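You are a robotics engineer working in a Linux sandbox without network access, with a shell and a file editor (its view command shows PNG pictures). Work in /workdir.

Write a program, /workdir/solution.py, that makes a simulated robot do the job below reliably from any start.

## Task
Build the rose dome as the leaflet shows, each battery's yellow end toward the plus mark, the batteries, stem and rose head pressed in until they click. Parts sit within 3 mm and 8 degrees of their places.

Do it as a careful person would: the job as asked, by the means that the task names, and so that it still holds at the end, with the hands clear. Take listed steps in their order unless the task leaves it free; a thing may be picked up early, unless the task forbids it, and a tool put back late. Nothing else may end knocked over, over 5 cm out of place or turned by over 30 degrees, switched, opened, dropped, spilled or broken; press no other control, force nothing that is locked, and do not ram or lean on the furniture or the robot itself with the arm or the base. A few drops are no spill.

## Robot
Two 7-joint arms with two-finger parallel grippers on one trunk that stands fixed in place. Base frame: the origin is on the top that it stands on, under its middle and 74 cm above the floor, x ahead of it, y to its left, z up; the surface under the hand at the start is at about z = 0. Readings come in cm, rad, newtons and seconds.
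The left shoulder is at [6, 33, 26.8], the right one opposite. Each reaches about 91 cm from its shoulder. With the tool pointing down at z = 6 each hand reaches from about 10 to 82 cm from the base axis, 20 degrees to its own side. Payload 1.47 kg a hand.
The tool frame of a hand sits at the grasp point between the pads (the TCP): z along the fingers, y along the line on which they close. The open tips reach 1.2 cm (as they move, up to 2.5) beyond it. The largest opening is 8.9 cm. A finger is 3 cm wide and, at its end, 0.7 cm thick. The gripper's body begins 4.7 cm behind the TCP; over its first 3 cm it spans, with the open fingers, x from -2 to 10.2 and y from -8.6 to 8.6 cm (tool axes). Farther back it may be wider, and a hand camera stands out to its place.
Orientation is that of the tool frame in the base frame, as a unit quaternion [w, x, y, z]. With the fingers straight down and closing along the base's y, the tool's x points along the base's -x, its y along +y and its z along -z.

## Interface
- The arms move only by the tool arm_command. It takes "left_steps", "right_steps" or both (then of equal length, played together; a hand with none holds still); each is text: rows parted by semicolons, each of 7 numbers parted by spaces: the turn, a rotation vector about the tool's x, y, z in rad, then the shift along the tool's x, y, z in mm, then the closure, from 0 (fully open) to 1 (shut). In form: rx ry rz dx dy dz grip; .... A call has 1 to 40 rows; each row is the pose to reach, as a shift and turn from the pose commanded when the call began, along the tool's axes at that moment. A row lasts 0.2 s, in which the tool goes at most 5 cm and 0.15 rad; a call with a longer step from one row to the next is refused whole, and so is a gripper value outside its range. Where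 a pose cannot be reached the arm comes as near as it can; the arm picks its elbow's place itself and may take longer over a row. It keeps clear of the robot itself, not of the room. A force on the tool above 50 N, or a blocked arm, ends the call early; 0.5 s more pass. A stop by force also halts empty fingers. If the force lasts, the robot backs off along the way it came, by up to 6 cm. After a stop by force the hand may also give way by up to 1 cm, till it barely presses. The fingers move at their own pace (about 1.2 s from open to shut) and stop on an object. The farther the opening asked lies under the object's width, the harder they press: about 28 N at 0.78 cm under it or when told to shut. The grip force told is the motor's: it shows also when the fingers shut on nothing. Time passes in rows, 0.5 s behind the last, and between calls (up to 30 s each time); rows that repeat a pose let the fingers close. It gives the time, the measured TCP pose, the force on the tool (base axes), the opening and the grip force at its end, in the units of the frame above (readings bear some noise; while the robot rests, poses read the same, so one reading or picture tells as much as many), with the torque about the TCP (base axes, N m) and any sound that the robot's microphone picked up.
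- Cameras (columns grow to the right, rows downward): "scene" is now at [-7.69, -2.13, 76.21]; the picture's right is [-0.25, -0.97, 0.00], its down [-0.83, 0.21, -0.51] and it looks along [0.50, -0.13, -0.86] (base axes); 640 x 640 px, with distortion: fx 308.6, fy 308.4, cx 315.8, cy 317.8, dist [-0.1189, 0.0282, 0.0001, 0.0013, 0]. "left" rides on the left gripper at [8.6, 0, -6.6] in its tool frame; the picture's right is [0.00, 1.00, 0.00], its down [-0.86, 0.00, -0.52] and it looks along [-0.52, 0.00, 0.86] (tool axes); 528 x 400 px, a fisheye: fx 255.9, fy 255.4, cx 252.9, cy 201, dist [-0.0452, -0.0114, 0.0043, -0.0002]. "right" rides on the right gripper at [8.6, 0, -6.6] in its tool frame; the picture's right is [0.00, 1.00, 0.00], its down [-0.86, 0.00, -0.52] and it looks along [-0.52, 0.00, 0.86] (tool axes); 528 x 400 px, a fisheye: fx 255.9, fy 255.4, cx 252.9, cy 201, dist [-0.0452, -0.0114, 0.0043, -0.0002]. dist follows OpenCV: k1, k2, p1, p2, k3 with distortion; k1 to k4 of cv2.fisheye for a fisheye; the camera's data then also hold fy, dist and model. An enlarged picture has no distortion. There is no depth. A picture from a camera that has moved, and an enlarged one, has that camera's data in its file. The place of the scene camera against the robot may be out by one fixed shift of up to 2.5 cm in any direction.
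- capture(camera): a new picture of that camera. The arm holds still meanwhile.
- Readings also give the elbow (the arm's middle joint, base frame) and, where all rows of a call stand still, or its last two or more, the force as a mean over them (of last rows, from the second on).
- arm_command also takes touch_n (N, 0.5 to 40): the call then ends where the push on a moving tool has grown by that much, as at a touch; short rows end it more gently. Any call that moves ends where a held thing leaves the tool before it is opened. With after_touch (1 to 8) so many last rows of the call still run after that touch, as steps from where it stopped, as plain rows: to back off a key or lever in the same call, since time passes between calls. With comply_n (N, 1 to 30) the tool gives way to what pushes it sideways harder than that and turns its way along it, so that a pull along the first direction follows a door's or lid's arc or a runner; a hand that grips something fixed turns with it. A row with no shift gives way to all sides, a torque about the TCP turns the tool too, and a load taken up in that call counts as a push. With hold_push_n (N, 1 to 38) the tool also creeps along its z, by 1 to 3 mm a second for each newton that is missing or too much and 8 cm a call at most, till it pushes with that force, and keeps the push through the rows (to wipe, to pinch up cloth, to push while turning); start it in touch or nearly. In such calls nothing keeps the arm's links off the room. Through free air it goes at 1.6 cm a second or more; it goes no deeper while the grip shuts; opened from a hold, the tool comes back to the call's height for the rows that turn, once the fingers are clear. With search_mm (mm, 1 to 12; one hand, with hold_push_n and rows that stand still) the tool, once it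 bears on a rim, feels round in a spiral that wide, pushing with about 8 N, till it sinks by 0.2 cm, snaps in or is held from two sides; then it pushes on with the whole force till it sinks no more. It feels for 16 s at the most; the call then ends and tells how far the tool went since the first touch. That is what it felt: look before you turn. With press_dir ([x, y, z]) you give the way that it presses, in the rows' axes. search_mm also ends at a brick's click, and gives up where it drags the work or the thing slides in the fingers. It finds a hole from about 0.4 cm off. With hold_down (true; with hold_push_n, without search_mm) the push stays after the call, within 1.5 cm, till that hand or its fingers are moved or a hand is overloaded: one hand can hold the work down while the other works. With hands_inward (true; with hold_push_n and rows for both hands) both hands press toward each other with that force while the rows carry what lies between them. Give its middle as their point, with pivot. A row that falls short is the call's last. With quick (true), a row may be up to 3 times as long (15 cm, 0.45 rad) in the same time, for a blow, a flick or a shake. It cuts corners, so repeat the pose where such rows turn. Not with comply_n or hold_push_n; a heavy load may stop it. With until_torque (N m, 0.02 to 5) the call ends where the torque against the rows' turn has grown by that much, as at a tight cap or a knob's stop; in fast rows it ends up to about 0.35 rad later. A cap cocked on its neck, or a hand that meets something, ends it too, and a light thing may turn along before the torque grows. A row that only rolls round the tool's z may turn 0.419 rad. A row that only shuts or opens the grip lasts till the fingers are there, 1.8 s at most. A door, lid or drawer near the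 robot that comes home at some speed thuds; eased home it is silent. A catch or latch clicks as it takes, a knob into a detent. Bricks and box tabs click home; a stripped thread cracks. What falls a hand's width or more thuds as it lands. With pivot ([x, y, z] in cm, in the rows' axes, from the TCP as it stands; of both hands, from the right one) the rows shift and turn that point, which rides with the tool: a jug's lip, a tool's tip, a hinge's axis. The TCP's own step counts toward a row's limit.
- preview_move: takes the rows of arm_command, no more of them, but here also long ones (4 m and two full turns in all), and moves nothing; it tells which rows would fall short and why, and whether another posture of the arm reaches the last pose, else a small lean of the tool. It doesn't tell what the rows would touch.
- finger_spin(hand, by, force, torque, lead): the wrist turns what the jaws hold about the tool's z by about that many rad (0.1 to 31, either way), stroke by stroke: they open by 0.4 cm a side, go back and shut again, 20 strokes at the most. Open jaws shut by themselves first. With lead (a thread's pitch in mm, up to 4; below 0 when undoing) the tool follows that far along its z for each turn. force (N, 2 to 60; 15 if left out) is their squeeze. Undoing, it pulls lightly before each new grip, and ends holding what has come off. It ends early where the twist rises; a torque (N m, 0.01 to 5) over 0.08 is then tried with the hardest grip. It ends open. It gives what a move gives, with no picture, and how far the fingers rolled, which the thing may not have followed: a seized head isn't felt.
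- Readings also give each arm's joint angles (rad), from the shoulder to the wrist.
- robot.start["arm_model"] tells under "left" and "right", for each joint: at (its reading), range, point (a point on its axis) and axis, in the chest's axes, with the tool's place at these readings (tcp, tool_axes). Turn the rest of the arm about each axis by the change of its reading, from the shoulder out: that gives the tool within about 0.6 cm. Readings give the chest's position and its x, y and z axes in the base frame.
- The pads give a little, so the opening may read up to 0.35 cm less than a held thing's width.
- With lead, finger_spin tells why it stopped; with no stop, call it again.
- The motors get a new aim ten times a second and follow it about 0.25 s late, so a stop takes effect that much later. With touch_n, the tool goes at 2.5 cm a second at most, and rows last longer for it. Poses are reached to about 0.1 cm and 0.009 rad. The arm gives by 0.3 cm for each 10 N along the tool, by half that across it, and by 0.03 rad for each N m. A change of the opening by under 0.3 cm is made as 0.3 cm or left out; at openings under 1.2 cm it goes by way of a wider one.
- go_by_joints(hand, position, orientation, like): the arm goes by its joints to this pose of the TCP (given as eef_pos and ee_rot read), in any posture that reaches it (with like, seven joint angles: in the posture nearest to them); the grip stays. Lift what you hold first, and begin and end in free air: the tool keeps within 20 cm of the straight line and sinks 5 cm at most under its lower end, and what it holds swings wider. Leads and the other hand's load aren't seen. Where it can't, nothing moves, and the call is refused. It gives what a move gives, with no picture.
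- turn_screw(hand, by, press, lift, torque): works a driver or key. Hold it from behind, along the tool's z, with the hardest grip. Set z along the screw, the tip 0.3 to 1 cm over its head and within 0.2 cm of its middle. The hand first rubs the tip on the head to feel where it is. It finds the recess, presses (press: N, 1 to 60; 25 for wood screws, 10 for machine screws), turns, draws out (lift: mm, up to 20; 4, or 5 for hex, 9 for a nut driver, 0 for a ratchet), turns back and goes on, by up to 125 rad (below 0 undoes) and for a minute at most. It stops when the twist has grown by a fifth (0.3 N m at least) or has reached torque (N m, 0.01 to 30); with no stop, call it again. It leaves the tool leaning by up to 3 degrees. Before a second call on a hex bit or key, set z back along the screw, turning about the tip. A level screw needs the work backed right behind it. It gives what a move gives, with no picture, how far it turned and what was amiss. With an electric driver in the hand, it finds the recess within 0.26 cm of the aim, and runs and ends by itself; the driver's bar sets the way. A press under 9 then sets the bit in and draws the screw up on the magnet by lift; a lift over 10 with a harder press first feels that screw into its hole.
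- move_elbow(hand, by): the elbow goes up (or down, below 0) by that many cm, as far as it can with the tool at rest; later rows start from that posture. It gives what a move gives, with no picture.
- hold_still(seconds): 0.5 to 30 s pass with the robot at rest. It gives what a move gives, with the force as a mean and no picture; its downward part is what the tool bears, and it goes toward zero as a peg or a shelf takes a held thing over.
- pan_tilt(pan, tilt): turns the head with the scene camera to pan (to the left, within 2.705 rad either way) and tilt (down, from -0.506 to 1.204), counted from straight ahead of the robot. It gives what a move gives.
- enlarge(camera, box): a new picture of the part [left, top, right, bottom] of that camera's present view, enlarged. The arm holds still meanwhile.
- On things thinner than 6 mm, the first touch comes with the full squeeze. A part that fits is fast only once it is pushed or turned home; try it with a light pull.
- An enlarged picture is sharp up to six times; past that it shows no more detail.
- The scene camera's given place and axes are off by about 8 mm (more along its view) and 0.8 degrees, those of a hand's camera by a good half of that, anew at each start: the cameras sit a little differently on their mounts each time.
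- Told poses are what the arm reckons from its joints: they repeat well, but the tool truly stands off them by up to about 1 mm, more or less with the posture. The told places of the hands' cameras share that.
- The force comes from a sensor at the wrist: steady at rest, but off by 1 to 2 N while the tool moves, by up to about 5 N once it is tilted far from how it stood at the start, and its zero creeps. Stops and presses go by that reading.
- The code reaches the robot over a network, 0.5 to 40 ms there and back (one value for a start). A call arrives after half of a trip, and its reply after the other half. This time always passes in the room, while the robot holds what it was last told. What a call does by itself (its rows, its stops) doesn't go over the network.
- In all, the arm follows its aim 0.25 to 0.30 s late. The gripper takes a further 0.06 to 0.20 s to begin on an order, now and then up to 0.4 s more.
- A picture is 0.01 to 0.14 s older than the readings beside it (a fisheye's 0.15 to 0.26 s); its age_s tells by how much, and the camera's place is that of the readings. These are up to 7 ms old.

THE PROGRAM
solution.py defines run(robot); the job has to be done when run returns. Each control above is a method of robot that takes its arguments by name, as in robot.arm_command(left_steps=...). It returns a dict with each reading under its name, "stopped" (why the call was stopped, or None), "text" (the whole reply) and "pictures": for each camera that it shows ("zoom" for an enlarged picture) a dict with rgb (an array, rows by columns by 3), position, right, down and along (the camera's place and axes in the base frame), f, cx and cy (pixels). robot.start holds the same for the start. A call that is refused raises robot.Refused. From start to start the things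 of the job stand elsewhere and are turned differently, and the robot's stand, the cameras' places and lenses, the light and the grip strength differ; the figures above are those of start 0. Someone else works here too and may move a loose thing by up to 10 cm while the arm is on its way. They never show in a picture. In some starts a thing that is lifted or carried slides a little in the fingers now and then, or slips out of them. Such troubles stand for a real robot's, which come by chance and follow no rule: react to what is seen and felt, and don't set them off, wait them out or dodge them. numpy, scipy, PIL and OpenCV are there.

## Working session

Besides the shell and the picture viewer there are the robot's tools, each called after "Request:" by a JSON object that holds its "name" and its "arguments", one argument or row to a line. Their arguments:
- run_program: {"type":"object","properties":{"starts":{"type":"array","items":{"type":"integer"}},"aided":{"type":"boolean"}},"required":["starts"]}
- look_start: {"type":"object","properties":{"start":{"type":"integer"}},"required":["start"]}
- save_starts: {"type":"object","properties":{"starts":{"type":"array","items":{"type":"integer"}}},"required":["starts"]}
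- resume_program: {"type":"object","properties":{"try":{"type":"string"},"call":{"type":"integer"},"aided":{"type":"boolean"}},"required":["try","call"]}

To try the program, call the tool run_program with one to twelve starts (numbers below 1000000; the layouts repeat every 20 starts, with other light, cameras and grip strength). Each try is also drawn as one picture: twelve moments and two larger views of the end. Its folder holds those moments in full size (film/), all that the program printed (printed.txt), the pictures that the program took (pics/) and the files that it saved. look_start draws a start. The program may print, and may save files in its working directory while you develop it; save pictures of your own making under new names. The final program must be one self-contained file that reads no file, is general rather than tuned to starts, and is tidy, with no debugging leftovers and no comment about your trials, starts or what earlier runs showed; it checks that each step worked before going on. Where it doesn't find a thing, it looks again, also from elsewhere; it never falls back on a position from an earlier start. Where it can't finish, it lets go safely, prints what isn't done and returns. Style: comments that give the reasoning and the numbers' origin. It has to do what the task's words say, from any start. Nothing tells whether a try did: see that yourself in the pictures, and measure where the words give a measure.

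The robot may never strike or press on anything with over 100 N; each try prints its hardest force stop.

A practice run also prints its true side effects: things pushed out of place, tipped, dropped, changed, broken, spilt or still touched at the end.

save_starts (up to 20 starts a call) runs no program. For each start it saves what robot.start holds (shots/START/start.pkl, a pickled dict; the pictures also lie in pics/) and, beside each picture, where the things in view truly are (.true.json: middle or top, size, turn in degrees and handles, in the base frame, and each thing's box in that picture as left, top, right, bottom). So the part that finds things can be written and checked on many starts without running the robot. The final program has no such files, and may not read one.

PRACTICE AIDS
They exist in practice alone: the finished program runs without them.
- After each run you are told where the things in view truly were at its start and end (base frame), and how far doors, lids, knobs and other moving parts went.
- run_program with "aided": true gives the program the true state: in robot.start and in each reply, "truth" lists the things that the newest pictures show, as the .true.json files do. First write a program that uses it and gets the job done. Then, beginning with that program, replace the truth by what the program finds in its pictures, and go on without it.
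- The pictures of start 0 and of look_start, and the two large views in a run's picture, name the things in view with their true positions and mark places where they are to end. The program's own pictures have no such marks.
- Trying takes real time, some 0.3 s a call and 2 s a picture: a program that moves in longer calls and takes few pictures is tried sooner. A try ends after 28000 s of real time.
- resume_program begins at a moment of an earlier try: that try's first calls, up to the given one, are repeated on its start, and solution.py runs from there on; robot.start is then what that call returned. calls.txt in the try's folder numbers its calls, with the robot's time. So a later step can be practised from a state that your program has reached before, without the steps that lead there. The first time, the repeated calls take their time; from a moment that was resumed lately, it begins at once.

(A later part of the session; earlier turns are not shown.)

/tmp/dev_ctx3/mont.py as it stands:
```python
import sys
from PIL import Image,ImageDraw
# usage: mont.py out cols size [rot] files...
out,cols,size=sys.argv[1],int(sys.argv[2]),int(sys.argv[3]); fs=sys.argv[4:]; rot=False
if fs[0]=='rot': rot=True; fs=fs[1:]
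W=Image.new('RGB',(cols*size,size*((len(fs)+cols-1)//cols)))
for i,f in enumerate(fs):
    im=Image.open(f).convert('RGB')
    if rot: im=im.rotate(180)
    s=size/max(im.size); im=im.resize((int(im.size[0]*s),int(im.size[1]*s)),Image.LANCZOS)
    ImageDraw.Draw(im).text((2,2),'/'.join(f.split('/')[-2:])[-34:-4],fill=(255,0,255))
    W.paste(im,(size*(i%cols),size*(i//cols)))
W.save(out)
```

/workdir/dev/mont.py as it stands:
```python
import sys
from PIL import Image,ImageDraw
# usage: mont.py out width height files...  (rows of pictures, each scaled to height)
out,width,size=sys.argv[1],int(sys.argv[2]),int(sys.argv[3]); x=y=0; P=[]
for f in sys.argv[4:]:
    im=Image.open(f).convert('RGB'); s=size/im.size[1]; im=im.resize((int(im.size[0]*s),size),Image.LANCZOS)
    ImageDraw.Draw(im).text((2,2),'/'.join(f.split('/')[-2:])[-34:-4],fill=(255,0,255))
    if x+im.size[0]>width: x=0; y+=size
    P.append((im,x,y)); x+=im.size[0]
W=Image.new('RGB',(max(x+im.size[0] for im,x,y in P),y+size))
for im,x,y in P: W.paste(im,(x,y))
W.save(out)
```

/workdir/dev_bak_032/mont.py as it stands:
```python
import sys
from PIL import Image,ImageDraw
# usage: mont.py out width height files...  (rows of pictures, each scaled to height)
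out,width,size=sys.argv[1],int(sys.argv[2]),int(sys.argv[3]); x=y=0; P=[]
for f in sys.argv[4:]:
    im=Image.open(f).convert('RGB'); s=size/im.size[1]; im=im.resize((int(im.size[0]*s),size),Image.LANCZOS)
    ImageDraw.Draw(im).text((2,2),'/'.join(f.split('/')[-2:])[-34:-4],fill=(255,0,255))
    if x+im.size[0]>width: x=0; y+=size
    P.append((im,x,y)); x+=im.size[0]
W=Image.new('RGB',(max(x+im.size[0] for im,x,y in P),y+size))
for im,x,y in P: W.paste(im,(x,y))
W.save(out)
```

Request:
{"name": "run_program", "arguments": {
  "starts": [40,41,42,44,46,49,50,52]
}}

```text
start 40: the program ran to its end; ended at 1431 s after 1079 calls; force stops 0; side effects: none; picture: runs/033_start40/film.png
truly, at the start (base frame, cm): marble dome base middle [38.2, -13.1, 3.2], turned 128.0 degrees; moss cover middle [20.2, -30.5, 2.0], turned -97.0 degrees; light ring middle [24.2, 26.2, 0.6], turned -146.0 degrees; large leaf pair middle [15.9, 15.4, 0.9], turned 141.0 degrees; small leaf trio middle [32.8, 6.0, 0.9], turned 101.0 degrees; sepal star middle [36.1, 31.0, 1.6], turned 112.0 degrees; clear dome middle [43.4, -43.6, 10.4], turned 69.0 degrees; satin bow middle [27.1, -57.3, 1.4], turned 65.0 degrees; battery middle [20.9, -14.4, 0.7], turned 47.0 degrees; battery middle [9.6, 3.4, 0.7], turned 90.0 degrees; rose stem middle [43.7, 31.6, 5.1], turned -87.0 degrees; silk rose head middle [15.5, -4.8, 2.0], turned 95.0 degrees; leaflet middle [63.3, -15.8, 13.3], turned -89.0 degrees; peg board middle [40.2, 22.9, 1.4], turned -87.0 degrees; battery rest middle [19.8, 0.0, 0.6], turned -113.0 degrees
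truly, at the end (base frame, cm): marble dome base middle [38.1, -12.8, 3.2], turned 129.0 degrees; moss cover middle [38.1, -12.8, 4.4], turned -82.0 degrees; light ring middle [38.1, -12.8, 5.8], turned -141.0 degrees; large leaf pair middle [38.0, -12.8, 7.8], turned 125.0 degrees; small leaf trio middle [37.7, -12.3, 9.5], turned 129.0 degrees; sepal star middle [38.2, -12.6, 11.0], turned 57.0 degrees; clear dome middle [38.1, -12.7, 12.0], turned 130.0 degrees; satin bow middle [27.1, -57.3, 1.4], turned 65.0 degrees; battery middle [35.8, -14.6, 3.5], turned 130.0 degrees; rose stem middle [38.1, -12.8, 8.7], turned -159.0 degrees; silk rose head middle [38.0, -12.7, 14.7], turned 92.0 degrees
battery: the fingers closed to 0.0 cm, and not on it
battery: it does not go home
battery: it does not go home
dome: it sits 0.5 cm and 0 degrees off its place
dome: the dome is gone from where it was
dome: the dome is nowhere to be seen
dome: the dome is nowhere to be seen
dome: the dome is nowhere to be seen
Stopped: the dome would not go in. Not built in: dome, bow.

start 41: the program ran to its end; ended at 1378 s after 935 calls; force stops 0; side effects: none; picture: runs/033_start41/film.png
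truly, at the start (base frame, cm): marble dome base middle [33.2, 2.5, 3.2], turned -170.0 degrees; moss cover middle [17.3, -16.1, 2.0], turned -151.0 degrees; light ring middle [29.4, 28.4, 0.6], turned -151.0 degrees; large leaf pair middle [19.1, 30.6, 0.9], turned -153.0 degrees; small leaf trio middle [34.9, 46.8, 1.0], turned -14.0 degrees; sepal star middle [48.6, 11.6, 0.6], turned 72.0 degrees; clear dome middle [38.7, -14.6, 10.4], turned -169.0 degrees; satin bow middle [33.0, -33.3, 1.4], turned -67.0 degrees; battery middle [15.7, 1.4, 0.7], turned -145.0 degrees; battery middle [46.7, 5.3, 0.7], turned 97.0 degrees; rose stem middle [47.8, 44.0, 5.1], turned -90.0 degrees; silk rose head middle [57.7, 44.0, 2.0], turned -12.0 degrees; peg board middle [43.8, 35.5, 1.4], turned -90.0 degrees; battery rest middle [28.3, 19.5, 0.6], turned -90.0 degrees; leaflet middle [63.9, 8.1, 13.3], turned -90.0 degrees
truly, at the end (base frame, cm): marble dome base middle [32.7, 3.0, 3.2], turned -167.0 degrees; moss cover middle [32.7, 3.0, 4.4], turned -96.0 degrees; light ring middle [32.7, 3.0, 5.8], turned 148.0 degrees; large leaf pair middle [32.7, 2.9, 7.8], turned -171.0 degrees; small leaf trio middle [32.1, 2.9, 9.5], turned -170.0 degrees; sepal star middle [32.8, 3.1, 11.0], turned 46.0 degrees; clear dome middle [32.5, 3.0, 12.0], turned 178.0 degrees; satin bow middle [33.0, -33.3, 1.4], turned -67.0 degrees; battery middle [32.0, 5.8, 3.5], turned -167.0 degrees; battery middle [33.3, 0.1, 3.4], turned -167.0 degrees; rose stem middle [32.7, 3.0, 8.7], turned -167.0 degrees; silk rose head middle [32.7, 3.1, 14.7], turned 22.0 degrees
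dome: it sits 0.5 cm and 0 degrees off its place
dome: the dome is gone from where it was
dome: the dome is nowhere to be seen
dome: the dome is nowhere to be seen
dome: the dome is nowhere to be seen
Stopped: the dome would not go in. Not built in: dome, bow.

start 42: the program ran to its end; ended at 498 s after 396 calls; force stops 0; side effects: none; picture: runs/033_start42/film.png
truly, at the start (base frame, cm): marble dome base middle [21.7, -1.4, 3.2], turned -96.0 degrees; moss cover middle [43.9, -6.1, 2.0], turned -87.0 degrees; light ring middle [33.5, 43.6, 0.6], turned 63.0 degrees; large leaf pair middle [42.5, 49.9, 1.9], turned 100.0 degrees; small leaf trio middle [43.1, 22.0, 0.9], turned 31.0 degrees; sepal star middle [49.8, 10.3, 0.6], turned 96.0 degrees; clear dome middle [47.6, -33.0, 10.4], turned 147.0 degrees; satin bow middle [23.0, -30.8, 1.4], turned -106.0 degrees; battery middle [37.2, 9.9, 0.7], turned 60.0 degrees; battery middle [25.0, 47.5, 0.7], turned -79.0 degrees; rose stem middle [50.3, 48.3, 5.1], turned -90.0 degrees; silk rose head middle [31.2, 27.7, 3.6], turned -73.0 degrees; peg board middle [46.3, 39.8, 1.4], turned -90.0 degrees; leaflet middle [65.9, 1.1, 13.3], turned -86.0 degrees; battery rest middle [29.2, 27.2, 0.6], turned -104.0 degrees
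truly, at the end (base frame, cm): marble dome base middle [22.9, -0.8, 3.2], turned -97.0 degrees; moss cover middle [22.9, -0.8, 4.4], turned -116.0 degrees; light ring middle [23.0, -0.8, 5.8], turned 9.0 degrees; large leaf pair middle [42.5, 49.9, 1.9], turned 100.0 degrees; small leaf trio middle [43.1, 22.0, 0.9], turned 31.0 degrees; sepal star middle [49.8, 10.3, 0.6], turned 96.0 degrees; clear dome middle [47.6, -33.0, 10.4], turned 147.0 degrees; satin bow middle [23.0, -30.8, 1.4], turned -106.0 degrees; battery middle [20.0, -0.5, 3.4], turned -96.0 degrees; battery middle [25.7, -1.1, 3.5], turned -97.0 degrees; rose stem middle [22.9, -0.8, 8.7], turned 176.0 degrees; silk rose head middle [31.2, 27.7, 3.6], turned -73.0 degrees; battery rest middle [29.2, 27.2, 0.6], turned -104.0 degrees; peg board middle [46.2, 39.8, 1.4], turned -90.0 degrees; leaflet middle [65.9, 1.1, 13.3], turned -86.0 degrees
battery: the battery is gone from where it was
battery: the fingers closed to 0.0 cm, and not on it
stem: the left hand was stopped on its way: the pose is out of reach
stem: it sits 1.3 cm and 0 degrees off its place
stem: the stem is gone from where it was
stem: from close by it is not where it was seen
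stem: from close by it is not where it was seen
Stopped: the stem would not go in. Not built in: stem, leaf pair, leaf trio, sepal star, rose head, dome, bow.

start 44: the program ran to its end; ended at 507 s after 399 calls; force stops 0; side effects: none; picture: runs/033_start44/film.png
truly, at the start (base frame, cm): marble dome base middle [21.8, -12.1, 3.2], turned -96.0 degrees; moss cover middle [3.2, -21.6, 2.0], turned 0.0 degrees; light ring middle [37.7, -26.6, 0.6], turned -11.0 degrees; large leaf pair middle [42.6, 7.6, 0.9], turned -29.0 degrees; small leaf trio middle [34.0, 45.1, 0.9], turned 104.0 degrees; sepal star middle [37.7, -5.4, 0.6], turned -139.0 degrees; clear dome middle [41.9, -43.3, 10.4], turned 177.0 degrees; satin bow middle [15.9, -51.1, 1.4], turned -52.0 degrees; battery middle [26.3, 1.4, 0.7], turned -19.0 degrees; battery middle [35.3, -12.3, 0.7], turned -81.0 degrees; rose stem middle [42.8, 34.0, 5.1], turned -90.0 degrees; silk rose head middle [49.2, 33.5, 2.0], turned -153.0 degrees; leaflet middle [62.0, -17.4, 13.3], turned -93.0 degrees; floral foam block middle [68.0, -55.8, 5.5], turned -99.0 degrees; battery rest middle [23.3, 9.5, 0.6], turned -90.0 degrees; peg board middle [38.8, 25.5, 1.4], turned -90.0 degrees
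truly, at the end (base frame, cm): marble dome base middle [19.2, -11.2, 3.2], turned -95.0 degrees; moss cover middle [19.3, -11.2, 4.4], turned -50.0 degrees; light ring middle [19.2, -11.2, 5.8], turned -3.0 degrees; large leaf pair middle [42.6, 7.6, 0.9], turned -29.0 degrees; small leaf trio middle [34.0, 45.1, 0.9], turned 104.0 degrees; sepal star middle [37.7, -5.4, 0.6], turned -139.0 degrees; clear dome middle [41.9, -43.3, 10.4], turned 177.0 degrees; satin bow middle [15.9, -51.1, 1.4], turned -52.0 degrees; battery middle [16.3, -11.0, 3.4], turned -95.0 degrees; battery middle [22.1, -11.5, 3.5], turned -95.0 degrees; rose stem middle [19.2, -11.2, 8.7], turned 152.0 degrees; silk rose head middle [49.2, 33.5, 2.0], turned -153.0 degrees; peg board middle [38.8, 25.5, 1.4], turned -90.0 degrees; twine spool middle [69.8, 52.0, 3.4], turned -90.0 degrees; battery rest middle [23.3, 9.5, 0.6], turned -90.0 degrees
stem: the left hand was stopped on its way: the pose is out of reach
stem: the left hand was stopped on its way: the pose is out of reach
stem: the stem is gone from where it was
stem: from close by it is not where it was seen
stem: from close by it is not where it was seen
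Stopped: the stem would not go in. Not built in: stem, leaf pair, leaf trio, sepal star, rose head, dome, bow.

start 46: the program ran to its end; ended at 1155 s after 855 calls; force stops 0; side effects: none; picture: runs/033_start46/film.png
truly, at the start (base frame, cm): marble dome base middle [28.5, -10.0, 3.2], turned -94.0 degrees; moss cover middle [7.9, -17.4, 2.0], turned -66.0 degrees; light ring middle [14.2, 2.8, 0.6], turned -29.0 degrees; large leaf pair middle [42.9, 0.2, 0.9], turned 157.0 degrees; small leaf trio middle [44.1, 12.5, 0.9], turned 7.0 degrees; sepal star middle [61.0, 29.1, 0.6], turned -108.0 degrees; clear dome middle [32.3, -35.0, 10.4], turned 86.0 degrees; satin bow middle [20.6, -50.3, 1.4], turned 95.0 degrees; battery middle [18.6, 18.3, 0.7], turned 172.0 degrees; battery middle [31.1, 7.8, 0.7], turned 121.0 degrees; rose stem middle [42.7, 34.3, 5.1], turned -91.0 degrees; silk rose head middle [18.0, 23.3, 2.0], turned -108.0 degrees; leaflet middle [60.4, -12.5, 13.3], turned -90.0 degrees; peg board middle [38.6, 25.9, 1.4], turned -91.0 degrees; floral foam block middle [68.0, -55.8, 5.5], turned -99.0 degrees; battery rest middle [23.3, 9.5, 0.6], turned -90.0 degrees
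truly, at the end (base frame, cm): marble dome base middle [31.2, -3.9, 3.2], turned -94.0 degrees; moss cover middle [31.2, -3.9, 4.4], turned -93.0 degrees; light ring middle [31.3, -3.8, 5.8], turned -49.0 degrees; large leaf pair middle [31.2, -3.8, 7.8], turned 84.0 degrees; small leaf trio middle [31.7, -3.5, 9.5], turned 33.0 degrees; sepal star middle [61.0, 29.1, 0.6], turned -108.0 degrees; clear dome middle [32.3, -35.0, 10.4], turned 86.0 degrees; satin bow middle [20.6, -50.3, 1.4], turned 95.0 degrees; battery middle [34.1, -4.1, 3.5], turned -94.0 degrees; rose stem middle [31.2, -3.9, 8.7], turned -143.0 degrees; silk rose head middle [24.8, 49.1, 2.0], turned -15.0 degrees
leaf trio: the leaf trio has slipped out of the fingers
leaf trio: the leaf trio is gone from where it was
leaf trio: the leaf trio is nowhere to be seen
leaf trio: the leaf trio is nowhere to be seen
leaf trio: the leaf trio is nowhere to be seen
Stopped: the leaf trio would not go in. Not built in: leaf trio, sepal star, rose head, dome, bow.

start 49: the program ran to its end; ended at 780 s after 555 calls; force stops 0; side effects: none; picture: runs/033_start49/film.png
truly, at the start (base frame, cm): marble dome base middle [19.4, -7.0, 3.2], turned 111.0 degrees; moss cover middle [46.6, -22.0, 2.0], turned -83.0 degrees; light ring middle [22.4, 21.9, 0.6], turned 113.0 degrees; large leaf pair middle [29.7, 37.5, 0.9], turned 95.0 degrees; small leaf trio middle [46.4, 27.4, 1.9], turned 97.0 degrees; sepal star middle [9.2, 8.1, 0.6], turned -16.0 degrees; clear dome middle [50.3, -40.8, 10.4], turned -104.0 degrees; satin bow middle [17.3, -43.4, 1.4], turned -154.0 degrees; battery middle [22.6, -25.4, 0.7], turned 20.0 degrees; battery middle [45.2, -6.1, 0.7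], turned 23.0 degrees; rose stem middle [49.7, 36.7, 5.1], turned -89.0 degrees; silk rose head middle [50.4, 14.1, 2.5], turned -126.0 degrees; battery rest middle [28.3, 9.5, 0.6], turned -90.0 degrees; peg board middle [45.9, 28.1, 1.4], turned -89.0 degrees; leaflet middle [66.6, -6.9, 13.3], turned -93.0 degrees
truly, at the end (base frame, cm): marble dome base middle [18.7, -6.8, 3.2], turned 109.0 degrees; moss cover middle [18.6, -6.7, 4.4], turned -111.0 degrees; light ring middle [18.7, -6.7, 5.8], turned -160.0 degrees; large leaf pair middle [18.7, -6.8, 7.7], turned 112.0 degrees; small leaf trio middle [46.9, 27.4, 1.9], turned 95.0 degrees; sepal star middle [9.2, 8.1, 0.6], turned -16.0 degrees; clear dome middle [50.3, -40.8, 10.4], turned -104.0 degrees; satin bow middle [17.3, -43.4, 1.4], turned -154.0 degrees; battery middle [15.9, -7.7, 3.4], turned 109.0 degrees; battery middle [21.4, -5.8, 3.5], turned 109.0 degrees; rose stem middle [18.7, -6.8, 8.7], turned 180.0 degrees; silk rose head middle [50.5, 14.0, 2.5], turned -131.0 degrees
leaf pair: the leaf pair has slipped out of the fingers
leaf pair: the fingers met something on their way down
leaf pair: the fingers met something on their way down
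leaf pair: the leaf pair is gone from where it was
leaf pair: the leaf pair is nowhere to be seen
Stopped: the leaf pair would not go in. Not built in: leaf pair, leaf trio, sepal star, rose head, dome, bow.

start 50: the program ran to its end; ended at 465 s after 380 calls; force stops 0; side effects: none; picture: runs/033_start50/film.png
truly, at the start (base frame, cm): marble dome base middle [37.1, 13.6, 3.2], turned -106.0 degrees; moss cover middle [16.8, -0.2, 2.0], turned -3.0 degrees; light ring middle [35.1, -9.7, 0.6], turned -62.0 degrees; large leaf pair middle [57.6, 51.3, 0.9], turned -13.0 degrees; small leaf trio middle [33.0, 31.5, 0.9], turned -119.0 degrees; sepal star middle [18.1, 40.2, 0.6], turned -160.0 degrees; clear dome middle [48.1, -19.8, 10.4], turned -3.0 degrees; satin bow middle [15.0, -15.0, 1.4], turned 32.0 degrees; battery middle [22.6, 11.3, 0.7], turned -82.0 degrees; battery middle [50.9, 21.8, 0.7], turned -110.0 degrees; rose stem middle [47.8, 54.0, 5.1], turned -90.0 degrees; silk rose head middle [57.6, 45.3, 2.0], turned 78.0 degrees; peg board middle [43.8, 45.5, 1.4], turned -90.0 degrees; battery rest middle [28.3, 29.5, 0.6], turned -90.0 degrees; leaflet middle [66.6, 10.2, 13.3], turned -87.0 degrees
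truly, at the end (base frame, cm): marble dome base middle [37.1, 13.3, 3.2], turned -106.0 degrees; moss cover middle [37.1, 13.3, 4.4], turned -43.0 degrees; light ring middle [37.1, 13.4, 5.8], turned -95.0 degrees; large leaf pair middle [57.6, 51.3, 0.9], turned -13.0 degrees; small leaf trio middle [33.0, 31.5, 0.9], turned -119.0 degrees; sepal star middle [18.1, 40.2, 0.6], turned -160.0 degrees; clear dome middle [48.1, -19.8, 10.4], turned -3.0 degrees; satin bow middle [15.0, -15.0, 1.4], turned 32.0 degrees; battery middle [39.9, 12.5, 3.5], turned -107.0 degrees; battery middle [34.3, 14.2, 3.5], turned -106.0 degrees; rose stem middle [37.1, 13.3, 8.7], turned 175.0 degrees; silk rose head middle [57.6, 45.3, 2.0], turned 78.0 degrees; battery rest middle [28.3, 29.5, 0.6], turned -90.0 degrees; peg board middle [43.8, 45.5, 1.4], turned -90.0 degrees; leaflet middle [66.6, 10.2, 13.3], turned -87.0 degrees
stem: the stem is gone from where it was
stem: from close by it is not where it was seen
stem: from close by it is not where it was seen
stem: from close by it is not where it was seen
stem: from close by it is not where it was seen
Stopped: the stem would not go in. Not built in: stem, leaf pair, leaf trio, sepal star, rose head, dome, bow.

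start 52: the program crashed; ended at 861 s after 651 calls; force stops 0; side effects: none; picture: runs/033_start52/film.png
truly, at the start (base frame, cm): marble dome base middle [23.3, -11.5, 3.2], turned -33.0 degrees; moss cover middle [28.0, -29.6, 2.0], turned 85.0 degrees; light ring middle [52.2, 5.1, 0.6], turned 32.0 degrees; large leaf pair middle [43.2, 26.8, 1.9], turned -110.0 degrees; small leaf trio middle [39.5, 9.9, 0.9], turned -174.0 degrees; sepal star middle [40.8, -6.4, 0.6], turned -170.0 degrees; clear dome middle [43.8, -21.6, 10.4], turned 104.0 degrees; satin bow middle [18.9, -43.7, 1.4], turned 53.0 degrees; battery middle [17.5, 4.8, 0.7], turned 174.0 degrees; battery middle [36.1, 4.0, 0.7], turned -179.0 degrees; rose stem middle [50.1, 38.5, 5.1], turned -79.0 degrees; silk rose head middle [28.9, 28.4, 2.0], turned 141.0 degrees; leaflet middle [67.5, -9.4, 13.3], turned -92.0 degrees; battery rest middle [28.3, 9.5, 0.6], turned -90.0 degrees; peg board middle [47.8, 29.4, 1.4], turned -79.0 degrees
truly, at the end (base frame, cm): marble dome base middle [23.0, -11.3, 3.2], turned -33.0 degrees; moss cover middle [23.0, -11.3, 4.4], turned 75.0 degrees; light ring middle [23.0, -11.3, 5.8], turned 12.0 degrees; large leaf pair middle [23.0, -11.4, 7.8], turned 147.0 degrees; small leaf trio middle [22.4, -11.6, 9.5], turned -153.0 degrees; sepal star middle [22.9, -11.3, 11.0], turned -176.0 degrees; clear dome middle [23.0, -11.3, 12.0], turned 116.0 degrees; satin bow middle [18.9, -43.7, 1.4], turned 53.0 degrees; battery middle [24.6, -8.8, 3.5], turned -34.0 degrees; battery middle [21.4, -13.7, 3.5], turned -33.0 degrees; rose stem middle [23.0, -11.3, 8.7], turned 159.0 degrees; silk rose head middle [22.9, -11.2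, 14.7], turned 111.0 degrees
dome: the dome is gone from where it was
dome: the base is gone from where it was
dome: the base is nowhere to be seen
Traceback (most recent call last):
  File "solution.py", line 2020, in run
    job.build()
    ~~~~~~~~~^^
  File "solution.py", line 1685, in build
    self.build_in(part)
    ~~~~~~~~~~~~~^^^^^^
  File "solution.py", line 1707, in build_in
    self.inspect(part)
    ~~~~~~~~~~~~^^^^^^
  File "solution.py", line 1971, in inspect
    views = next(filter(None, sights), None)
  File "solution.py", line 1969, in <genexpr>
    sights = (self.sight(hand, self.base.pose * Pose(R=rot(turn * UP)) * above, part.extent(part.pose))
                               ~~~~~~~~~~~~~~~^~~~~~~~~~~~~~~~~~~~~~~~
TypeError: unsupported operand type(s) for *: 'NoneType' and 'Pose'
```

```bash
cd /workdir; python3 dev/sum.py runs/033* | cut -c1-360 | grep -v "^ tips"; grep -h "^tips" runs/033*/log.txt | cut -c1-60
```

```text
## 033_start40
battery: g.78 c1.45 b.83z-.02 h[.04 -.14 .].88 v.49 p4.3 *snap p7.2 i[-.14 .09 .12]t0.1 .56 L
battery: g.84 c0.0 <TROUBLE battery the fingers closed to 0.0 cm, and not on it>
battery: <MOVED battery [ 9.6 3.39 -0.05] [12.6 12.14 0. ]> g.68 c1.45 b.87z.04 h[.04 -.03 .02].93 v.43 p4.3 b.86z.01 h[-.09 -.02 .01].76 v.33 p4.5 b.86z.03 h[-.1 .03 .].70 v.16 p4.7 <TROUBLE battery it does not go home>
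battery: v-.12 g.78 c1.45 b.72z.01 h[-.12 -.01 .].93 v.48 p41.3 b.71z.01 h[-.24 .02 -.].56 v.71 p41.3 b.74z.01 h[-.09 -.03 -.].43 v.61 p4.8 <TROUBLE battery it does not go home>
battery: v.08 g.88 c1.45 b.80z.05 h[-.01 .05 .].87 v.48 p13. *snap p8.7 i[-.13 -.14 -.03]t0.0 .63 R
cover: g.88 c2.49 b.76z.06 h[-.02 .02 -.02].81 v1.49 v.05 i[-.04 -.02 -.1]t0.0 .85 R
ring: g.00 c4.55 b.78z-.02 h[-. -.06 -.01].59 v. i[.01 -.02 .01]t0.2 .97 R
stem: g.96 c0.61 b.54z-.02 h[-.05 .05 .].92 v.09 p2. *snap p22.2 i[.01 .04 -.09]t0.0 .86 L
pair: g.65 c2.09 b.42z-.01 h[.01 .04 -.].45 v.02 i[-.04 .06 -.02]t4.0 .67 R
trio: g.71 c4.93 b.52z.01 h[-.04 .06 .01].64 v-.04 i[-.02 -. -.01]t0.8 .66 R
star: g.60 c3.45 b.44z-. h[-.12 -.07 .].49 v-.13 i[.02 .03 -.11]t1.5 .59 R
head: g.43 g.95 c5.05 b.43z. h[.13 .05 -.12].84 v.82 *snap S[-.08 .15 -.] i[.64 .47 .43]t0.0 .00 L
dome: g.57 c2.12 b.34z. h[.01 -.04 -.01].55 v-.18 b.31z. i[.1 .48 .21]t0.0 .51 <TROUBLE dome it sits 0.5 cm and 0 degrees off its place>
dome: <TROUBLE dome the dome is gone from where it was>
dome: <FIND dome> <TROUBLE dome the dome is nowhere to be seen>
dome: <FIND dome> <TROUBLE dome the dome is nowhere to be seen>
dome: <FIND dome> <TROUBLE dome the dome is nowhere to be seen> <GAVE UP the dome would not go in> <END 1431.3>
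## 033_start41
battery: g.78 c1.44 b.84z-. h[-.06 -.1 .].79 v.51 p8.5 *snap p7.2 i[.01 .03 -.03]t0.0 .62 L
battery: g.75 c1.44 b.73z-.03 h[-.06 .01 .01].75 v.6 p13.7 *snap p9. i[-.11 . -.08]t0.1 .67 L
cover: g.70 c2.41 b.85z-. h[.03 -.1 .02].77 v.54 v-.04 i[. -.01 -.13]t0.0 .62 L
ring: g.00 c4.24 b.65z-.02 h[-.13 -.07 -.01].65 v-.08 i[.05 .05 .]t0.2 .99 R
stem: g.97 c0.56 b.53z-.01 h[-.13 -. .].90 v1.3 S[-.36 .06 .08] v.09 p12. *snap p13.2 i[-.23 .02 -.01]t0.0 .79 L
pair: g.64 c1.76 b.71z-.02 h[-.05 .09 -.].32 v5.65 S[-.32 -.22 4.59] v4.58 v4.57 S[-.51 -.12 3.81] v3.8 v3.77 S[-.27 -.27 3.01] v3. v3. S[-.34 -.05 2.96] v2.93 b.69z-.01 h[.03 .07 .].44 v5.7 S[-.2 -.13 -.02] v-.02 i[-.04 . -.03]t0.1 .68 L
trio: g.44 g.49 c4.84 b.42z-. h[.02 -.06 .01].48 v-.01 i[-.06 .02 -.01]t1.5 .67 L
star: g.62 c3.45 b.41z-. h[.04 -.04 .].58 v.2 i[-.03 -.05 -.18]t2.0 .58 L
head: g.55 g.98 c5.01 b.41z. h[.15 .01 -.17].00 v.68 S[.02 -.09 .05] *snap v-.04 i[.36 -.19 .17]t0.0 .00 L
dome: g.65 c2.2 b.32z. h[.02 . -.].61 v.76 v-.05 b.31z. i[-.2 .11 -.39]t0.0 .42 <TROUBLE dome it sits 0.5 cm and 0 degrees off its place>
dome: <TROUBLE dome the dome is gone from where it was>
dome: <FIND dome> <TROUBLE dome the dome is nowhere to be seen>
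dome: <FIND dome> <TROUBLE dome the dome is nowhere to be seen>
dome: <FIND dome> <TROUBLE dome the dome is nowhere to be seen> <GAVE UP the dome would not go in> <END 1377.8>
## 033_start42
 <MOVED base [21.47 -0.86 0. ] [22.13 -2.51 0. ]> tips right 1.0 free [-0.029, 0.009, -0.013] [-0.43 -0.23 -0.78] <MOVED moss cover [44.11 -7.2 0. ] [44.11 -5.6 0. ]> tips left 1.0 free [0.014, 0.027, 0.003] [ 0.17 -0.59  0.24]
battery: <TROUBLE battery the battery is gone from where it was>
battery: <FIND battery> g.65 c0.0 <TROUBLE battery the fingers closed to 0.0 cm, and not on it>
battery: <MOVED battery [25.06 47.47 -0.07] [31.31 54.97 0. ]> g.76 c1.44 b.85z.02 h[-.07 .07 -.].79 v.51 p4.3 *snap p4.1 i[-.04 -.02 -.08]t0.3 .65 L
battery: g.69 c1.44 b.84z-.01 h[-.05 .06 .01].87 v.48 p8.1 *snap p4.5 i[.04 -.05 .06]t0.8 .53 L
cover: g.66 c2.35 b.84z. h[-.02 .04 .03].87 v-.08 i[-.03 -.01 -.08]t0.0 .75 L
ring: g.00 c4.56 b.64z-.03 h[-.06 -.02 -.].71 v-.06 i[.01 -.03 -.01]t0.2 .00 L
stem: g.87 c0.6 b.51z-.03 h[-.21 -.02 -.].94 v.07 p16.3 *snap p2.2 !SHORT <TROUBLE stem the left hand was stopped on its way: the pose is out of reach>
stem: !SHORT i[1.11 .61 -.02]t0.0 .57 <TROUBLE stem it sits 1.3 cm and 0 degrees off its place>
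stem: <TROUBLE stem the stem is gone from where it was>
stem: <FIND stem> g.10 <TROUBLE stem from close by it is not where it was seen>
stem: g.09 <TROUBLE stem from close by it is not where it was seen> <GAVE UP the stem would not go in> <END 497.9>
## 033_start44
 <MOVED light ring [ 38.24 -26.23 0. ] [ 36.64 -25.83 0. ]> tips right 0.0 free [-0.003, 0.013, -0.229] [ 0.34  0.02 -1.18] tips left 1.0 free [-0.019, -0.027, 0.031] [-0.14  0.12 -0.57]
battery: g.77 c1.44 b.87z.04 h[-.14 -.1 -.01].90 v.46 p4.6 *snap p3.6 i[-.04 -.1 .1]t0.4 .65 L
battery: g.73 c1.44 b.77z.03 h[-.11 -.03 .01].83 v.49 p7. *snap p5.4 i[.01 .02 -.07]t0.5 .54 L
cover: g.87 c2.3 b.74z. h[-.03 .05 -.01].32 v2.35 v2.08 v2.05 S[-.05 -.11 .17] v.13 i[-.02 -.02 -.12]t0.0 .85 R
ring: g.00 c4.56 b.66z-. h[.04 .02 .02].70 v-.05 i[-.03 -.01 -.03]t0.1 .00 L
stem: g.97 c0.59 b.60z-.02 h[-.24 -.05 -.].93 v1.19 S[-.14 .22 .13] v.13 p14.1 *snap p18.6 !SHORT <TROUBLE stem the left hand was stopped on its way: the pose is out of reach>
stem: !SHORT !SHORT <TROUBLE stem the left hand was stopped on its way: the pose is out of reach>
stem: i[.2 -.83 .14]t0.0 .11 <TROUBLE stem the stem is gone from where it was>
stem: <FIND stem> g.09 <TROUBLE stem from close by it is not where it was seen>
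stem: g.12 <TROUBLE stem from close by it is not where it was seen> <GAVE UP the stem would not go in> <END 506.6>
## 033_start46
 <MOVED rest [24.5 10.3 0. ] [23.31 8.46 -0. ]> <MOVED leaf trio [44.26 13.12 0. ] [43.01 11.62 0. ]> <MOVED base [ 28.38 -10.33 0. ] [31.35 -3.73 0. ]> <MOVED battery [19.3 19.1 0. ] [31.3 7.35 0. ]> tips right 0.0 free [-0.014, -0.285, 0.011] [-0.06 -0.07 -1.28] tips left 1.0 free [0.023, -0.011, 0.014] [ 0.24 -0.13 -0.42]
battery: g.67 c1.45 b.85z.01 h[.06 .05 .01].81 v.53 p1.4 *snap p11.6 i[-.05 -.02 -.03]t0.5 .57 L
battery: <MAKE WAY rose head> g.77 g.98 c5.04 h[.07 .1 -.07].00 v.04 g.77 c1.45 b.74z.02 h[-.06 .05 .].81 v.51 p26.9 *snap p33.7 i[-.12 -.11 -.01]t3.0 .49 R
cover: g.70 c2.48 b.74z.02 h[-.05 .07 -.01].75 v1.42 v1.39 S[-.11 -.36 -.14] v-.13 i[-.04 -.24 -.13]t0.0 .78 R
ring: g.00 c4.24 b.63z-.02 h[.01 .06 .].66 v.03 i[.02 .01 -.03]t0.2 .99 R
stem: g.97 c0.61 b.44z-.03 h[-.12 -.01 .].93 v.09 p21.7 *snap p22.7 i[. .01 -.]t0.0 .77 L
pair: g.61 c2.08 b.55z. h[.06 .06 .01].59 v-.02 i[-.07 -.03 -.06]t0.7 .63 R
trio: g.57 c4.72 b.55z-. <SLIP leaf trio [25.09 -6.43 14.49] 3.28 1.2 stopped in row 3 (right hand): the held thing left the tool; the c> <TROUBLE leaf trio the leaf trio has slipped out of the fingers>
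trio: <FIND leaf trio> g.33 c4.77 b.43z. h[-.16 . .].37 v3.78 S[-.27 -.13 -.13] v-.12 i[.71 -1.22 .13]t2.0 .19 <TROUBLE leaf trio the leaf trio is gone from where it was>
trio: <FIND leaf trio> !refused <TROUBLE leaf trio the leaf trio is nowhere to be seen>
trio: <FIND leaf trio> !refused !refused <TROUBLE leaf trio the leaf trio is nowhere to be seen>
trio: <FIND leaf trio> !refused !refused <TROUBLE leaf trio the leaf trio is nowhere to be seen> <GAVE UP the leaf trio would not go in> <END 1155.2>
## 033_start49
 <MOVED rest [28.2 11.58 0. ] [28.56 9.93 0. ]> tips right 1.0 free [-0.08, -0.036, -0.016] [0.05 0.22 0.77] <MOVED rest [28.56 9.93 0. ] [28.51 8.07 -0. ]> <MOVED sepal star [9.3 8.89 0. ] [9.9 6.89 0. ]> tips left 0.93 free [-0.064, -0.108, 0.027] [ 0.28  0.95 -0.77]
battery: g.77 c1.44 b.79z-.02 h[-.13 -.04 -.].89 v.84 p9. *snap p7.9 i[-.05 .05 .03]t0.3 .61 L
battery: g.66 c1.44 b.82z-.03 h[.05 -.03 .01].94 v.74 p12.9 *snap p8.7 i[.03 -.03 -.11]t0.7 .53 L
cover: g.70 c2.41 b.84z-.01 h[-.05 -.02 .02].78 v1.52 v1.5 S[-.41 .17 -.09] v-.09 i[-.48 .18 -.09]t0.0 .70 L
ring: g.99 c4.55 b.71z. h[-.07 .01 -.01].60 v.05 i[.03 .04 .09]t0.1 .00 R
stem: g.87 c0.59 b.46z-.02 h[-.09 -.02 -.].83 v1.26 S[-.21 .09 .01] v.01 p14.9 *snap p16.4 i[-.21 -.05 .06]t0.0 .49 L
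pair: g.64 c2.11 *thud <SLIP leaf pair [25.6 20.95 14.73] 0.0 22.7 stopped (right hand): the held thing left the tool; the commanded p> <TROUBLE leaf pair the leaf pair has slipped out of the fingers>
pair: <FIND leaf pair> g.44 <MAKE WAY leaf pair> g.35 <TROUBLE leaf pair the fingers met something on their way down>
pair: g.46 <TROUBLE leaf pair the fingers met something on their way down>
pair: g.32 c1.37 b.70z-.01 h[.01 -.03 .].46 v.97 v.16 i[-.25 -.08 .93]t16.1 .14 <TROUBLE leaf pair the leaf pair is gone from where it was>
pair: <FIND leaf pair> !refused <TROUBLE leaf pair the leaf pair is nowhere to be seen> <GAVE UP the leaf pair would not go in> <END 780.0>
## 033_start50
battery: g.79 c1.44 b.80z.04 h[-.08 .1 -.].87 v.9 p6.4 *snap p8.6 i[-.05 -.06 -.03]t0.0 .71 R
battery: g.85 c1.44 b.77z.04 h[-.09 .1 .].92 v.5 p12.7 *snap p1.1 i[-. -.01 -.03]t0.3 .65 R
cover: g.72 c2.48 b.84z.04 h[. .02 .02].83 v-.07 i[.01 .02 -.04]t0.0 .73 R
ring: g.00 c4.56 b.76z-.01 h[. -.04 .01].64 v-.07 i[-.02 -.04 .04]t0.1 .00 R
stem: g.90 c0.6 b.55z-. h[-.1 .03 .].89 v1.25 S[-.12 -.12 .11] v.1 p13.2 *snap p15.4 i[.01 -.3 -.93]t0.0 .07 <TROUBLE stem the stem is gone from where it was>
stem: <FIND stem> <MOVED stem [31.98 29.04 1.2 ] [32.58 30.64 1.2 ]> g.10 <TROUBLE stem from close by it is not where it was seen>
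stem: g.18 <TROUBLE stem from close by it is not where it was seen>
stem: <MOVED stem [32.78 31.04 1.2 ] [34.38 32.24 1.2 ]> g.11 <TROUBLE stem from close by it is not where it was seen>
stem: !SHORT g.10 <TROUBLE stem from close by it is not where it was seen> <GAVE UP the stem would not go in> <END 465.4>
## 033_start52
battery: g.77 c1.43 b.88z.02 h[-.05 .05 -.].86 v.51 p5.3 *snap p1.2 i[-.05 .03 -.02]t0.1 .63 R
battery: g.75 c1.43 b.80z-.03 h[.03 -.1 .].80 v.44 p13.1 *snap p8. i[.03 -.03 -.07]t0.2 .66 L
cover: g.72 c2.37 b.85z-.01 h[.09 -.02 .01].71 v-.11 i[. .01 -.09]t0.0 .74 L
ring: g.00 c4.24 b.67z-.07 h[.03 -.02 .01].63 v-.04 i[.07 -.04 .02]t0.1 .99 L
stem: g.97 c0.6 b.51z-.04 h[-.09 .09 .].95 v1.11 S[-.26 .22 .02] v.02 p19.9 *snap p21.3 i[-.24 .11 .]t0.0 .85 L
pair: g.60 c2.03 b.52z-. h[-.07 . .].54 v5.54 S[-.02 .18 -.07] v-.07 i[-.09 .18 -.1]t0.9 .64 L
trio: g.59 c4.89 b.45z-.01 h[.17 .09 .01].45 v-.02 i[-.1 -.07 -.04]t0.1 .57 L
star: g.57 c3.43 b.46z-. h[.02 .01 .].46 v-.11 i[.02 -.06 -.15]t1.4 .54 L
head: g.87 g.00 c5.04 b.40z. h[.09 .09 -.06].00 *snap v-.01 i[.12 .43 .17]t0.0 .00 R
dome: <TROUBLE dome the dome is gone from where it was>
dome: <FIND dome> g.47 c2.21 b.32z. h[-.05 . -.].32 v.43 <TROUBLE dome the base is gone from where it was>
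dome: <FIND base> <TROUBLE dome the base is nowhere to be seen>
dome:
tips right 1.0 free [-0.045, -0.009, 0.009] [-0.19 -0.38 -0.
tips left 1.0 free [-0.058, -0.034, 0.014] [-0.17 -0.02  0.1
tips right 1.0 free [-0.055, 0.017, -0.05] [0.37 0.21 0.5 ]
tips left 1.0 free [-0.01, -0.034, 0.011] [ 0.06 -0.01  0.16
tips right 1.0 free [-0.029, 0.009, -0.013] [-0.43 -0.23 -0.
tips left 1.0 free [0.014, 0.027, 0.003] [ 0.17 -0.59  0.24]
tips right 0.0 free [-0.003, 0.013, -0.229] [ 0.34  0.02 -1.
tips left 1.0 free [-0.019, -0.027, 0.031] [-0.14  0.12 -0.5
tips right 0.0 free [-0.014, -0.285, 0.011] [-0.06 -0.07 -1.
tips left 1.0 free [0.023, -0.011, 0.014] [ 0.24 -0.13 -0.42
tips right 1.0 free [-0.08, -0.036, -0.016] [0.05 0.22 0.77]
tips left 0.93 free [-0.064, -0.108, 0.027] [ 0.28  0.95 -0.
tips right 1.0 free [-0.03, -0.001, -0.019] [ 0.22 -0.32  0.
tips left 1.0 free [-0.021, -0.025, 0.005] [0.12 0.23 0.67]
tips right 0.0 free [0.012, 0.318, -0.013] [ 0.31 -0.1   1.1
tips left 1.0 free [0.033, -0.019, 0.036] [ 0.02 -0.14 -0.72
```

```bash
cd /workdir; grep -h -B3 -A2 "^SHORT" runs/033_start4[24]/log.txt | cut -c1-420; grep -A60 "MOVED battery" runs/033_start40/log.txt | grep -v "^  \[" | cut -c1-150 | sed -n 1,44p
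```

```text
  press [21.51 -0.84  9.37] [-0.2  1.8 16.3] 0.6
HEARD snap
  press [21.48 -0.81  9.3 ] [-0.9  2.  20.2] 0.6
SHORT [25.84  0.13 13.99] [25.82  0.6  13.03] [ 1.13 -0.17 -0.09  2.5  -0.03  0.8  -0.23] [1.49] [-5.7 -1.  16.6] ['clock: 423.6', "left joints allow a turn about the tool's z of: [2.793, -3.316]"]
TROUBLE stem the left hand was stopped on its way: the pose is out of reach
===== stem 423.6
SHORT [25.9   0.66 20.22] [25.78  0.17 21.19] [ 1.11 -0.27 -0.08  2.4  -0.03  1.02 -0.23] [5.72] [0.5 0.5 0.1] ['clock: 427.2', "left joints allow a turn about the tool's z of: [2.967, -3.491]"]
  [041_inspect_stem cpu 34]
inspect [ 1.11  0.61 -0.02] turn 0.0 score 0.57
--
  press [ 21.97 -11.52   9.43] [ 0.2  0.4 14.1] 0.59
HEARD snap
  press [ 21.99 -11.46   9.34] [ 0.2  3.  18.6] 0.59
SHORT [18.82 -9.82 14.04] [18.34 -9.31 13.01] [ 1.14  0.03  0.14  2.28  0.    0.81 -0.8 ] [1.09] [ 6.7 -2.5 13.7] ['clock: 393.7', "left joints allow a turn about the tool's z of: [2.269, -3.84]"]
TROUBLE stem the left hand was stopped on its way: the pose is out of reach
===== stem 393.7
SHORT [18.35 -9.34 20.23] [18.81 -9.7  21.24] [ 1.13 -0.07  0.15  2.19  0.01  1.02 -0.81] [1.38] [ 0.1  0.2 -0.5] ['clock: 397.9', "left joints allow a turn about the tool's z of: [2.269, -3.84]"]
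SHORT [ 25.87 -13.89  13.54] [ 26.19 -13.71  13.01] [ 1.2   0.24 -0.03  2.02  0.02  0.88 -0.94] [0.75] [-6.3  2.4  8.2] ['clock: 403.1', "left joints allow a turn about the tool's z of: [2.269, -4.538]"]
TROUBLE stem the left hand was stopped on its way: the pose is out of reach
===== stem 403.1
MOVED battery [ 9.6   3.39 -0.05] [12.6  12.14  0.  ]
glance battery right [12.6  12.14  0.  ] missing []
plan battery 13 [(3.6, 'r', -0.22, 0.73), (4.5, 'r', -0.0, 0.7), (4.7, 'l', 0.22, 0.73)]
gauge [12.65 11.96 -0.04] moved [ 0.05 -0.19 -0.04] yaw 90.5 tilt 0.0 score 0.68
closed 1.45 27.7 off [-0.02  0.01 -0.04] F [-0.1 -0.2  0.5]
base [ 38.16 -12.93   0.04] moved [-0.05  0.21  0.04] yaw 127.3 score 0.87 top [0.   0.   0.01] 0.86
backdrop [0. 0. 0.]
held [ 0.04 -0.03  0.02] [-0.03  0.55  0.13] score 0.93 gap 1.45
lowered [ 0.03 -0.04  0.43] F [ 0.6 -0.3 -1.9] M [0.04, -0.06, 0.0] 1.45
  press [ 40.96 -11.07   6.08] [2.3 1.  0.9] 1.45
  press [ 40.95 -11.07   6.08] [ 2.2 -0.1  5.2] 1.45
  press [ 40.91 -11.09   5.91] [0.9 0.4 7.5] 1.45
  press [ 40.91 -11.11   5.79] [2.6 1.6 9.7] 1.45
  press [ 40.91 -11.11   5.78] [ 0.5  0.3 15.6] 1.45
  press [ 40.91 -11.12   5.76] [ 0.8  0.7 18.9] 1.45
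  press [ 40.9  -11.13   5.75] [ 1.   1.1 22.2] 1.45
  press [ 40.9  -11.14   5.74] [ 0.6  0.9 28. ] 1.45
  press [ 40.92 -11.14   5.77] [-1.7 -0.2 33.2] 1.45
  press [ 40.92 -11.15   5.76] [-1.8  0.  36.7] 1.45
  press [ 40.91 -11.16   5.75] [-1.6  0.5 40.3] 1.45
base [ 38.08 -12.95   0.01] moved [-0.08 -0.02 -0.05] yaw 127.6 score 0.86 top [0. 0. 0.] 0.86
backdrop [0. 0. 0.]
held [-0.09 -0.02  0.01] [-0.02 -1.79  0.21] score 0.76 gap 1.45
lowered [ 0.02 -0.1   0.33] F [ 0.5 -0.3 -1.8] M [0.0, -0.07, 0.01] 1.45
  press [ 40.88 -11.13   5.96] [2.2 1.3 1.5] 1.45
  press [ 40.87 -11.13   5.96] [2.1 0.  5.4] 1.45
  press [ 40.86 -11.17   5.77] [2.  1.4 7.1] 1.45
  press [ 40.85 -11.17   5.76] [ 1.9  0.5 11.4] 1.45
  press [ 40.85 -11.18   5.75] [ 0.6  1.2 15.7] 1.45
  press [ 40.85 -11.19   5.73] [-0.4  1.1 22. ] 1.45
  press [ 40.85 -11.2    5.72] [-0.2  1.3 25.8] 1.45
  press [ 40.84 -11.22   5.69] [-0.6  0.  30.1] 1.45
  press [ 40.84 -11.23   5.68] [-1.2 -0.2 35.6] 1.45
  press [ 40.84 -11.23   5.67] [-1.1 -0.2 39.6] 1.45
  press [ 40.83 -11.24   5.66] [ 0.4  1.  40.5] 1.45
base [ 38.02 -12.97   0.03] moved [-0.05 -0.03  0.02] yaw 127.8 score 0.86 top [0.   0.   0.01] 0.87
backdrop [0. 0. 0.]
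held [-0.1   0.03  0.  ] [ 0.03 -1.04 -0.14] score 0.70 gap 1.45
lowered [ 0.03 -0.06  0.16] F [ 0.2 -0.5 -1.3] M [-0.02, -0.06, -0.01] 1.45
  press [ 40.8  -11.09   5.84] [-0.3 -1.8  3.7] 1.45
  press [ 40.8  -11.08   5.76] [ 0.4 -1.5  5.8] 1.45
  press [ 40.79 -11.08   5.73] [ 1.  -0.6  8.8] 1.45
  press [ 40.79 -11.09   5.72] [-0.1  0.2 13. ] 1.45
  press [ 40.79 -11.1    5.71] [-0.6  0.4 18.8] 1.45
```

```bash
cd /workdir; python3 dev/mont.py /tmp/a.png 1600 400 $(ls runs/033_start42/s*inspect_stem* runs/033_start44/s*inspect_stem* runs/033_start50/s*inspect_stem*) $(ls runs/033_start44/s*tips* | head -2) runs/033_start46/s002_tips.jpg runs/033_start52/s002_tips.jpg; ls runs/033_start40/s0[123]*
```

```text
runs/033_start40/s010_glance_base.jpg
runs/033_start40/s011_glance_battery.jpg
runs/033_start40/s012_take_battery.jpg
runs/033_start40/s013_glance_battery.jpg
runs/033_start40/s014_take_battery.jpg
runs/033_start40/s015_base.jpg
runs/033_start40/s016_held_battery.jpg
runs/033_start40/s017_base.jpg
runs/033_start40/s018_held_battery.jpg
runs/033_start40/s019_base.jpg
runs/033_start40/s020_held_battery.jpg
runs/033_start40/s021_glance_battery.jpg
runs/033_start40/s022_take_battery.jpg
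runs/033_start40/s023_base.jpg
runs/033_start40/s024_held_battery.jpg
runs/033_start40/s025_base.jpg
runs/033_start40/s026_held_battery.jpg
runs/033_start40/s027_base.jpg
runs/033_start40/s028_held_battery.jpg
runs/033_start40/s029_glance_battery.jpg
runs/033_start40/s030_take_battery.jpg
runs/033_start40/s031_base.jpg
runs/033_start40/s032_held_battery.jpg
runs/033_start40/s033_inspect_battery.jpg
runs/033_start40/s034_glance_base.jpg
runs/033_start40/s035_glance_cover.jpg
runs/033_start40/s036_take_cover.jpg
runs/033_start40/s037_base.jpg
runs/033_start40/s038_held_cover.jpg
runs/033_start40/s039_inspect_cover.jpgTraceback (most recent call last):
  File "/workdir/dev/mont.py", line 6, in <module>
    im=Image.open(f).convert('RGB'); s=size/im.size[1]; im=im.resize((int(im.size[0]*s),size),Image.LANCZOS)
       ~~~~~~~~~~^^^
    fp = builtins.open(filename, "rb")
FileNotFoundError: [Errno 2] No such file or directory: 'runs/033_start46/s002_tips.jpg'
```

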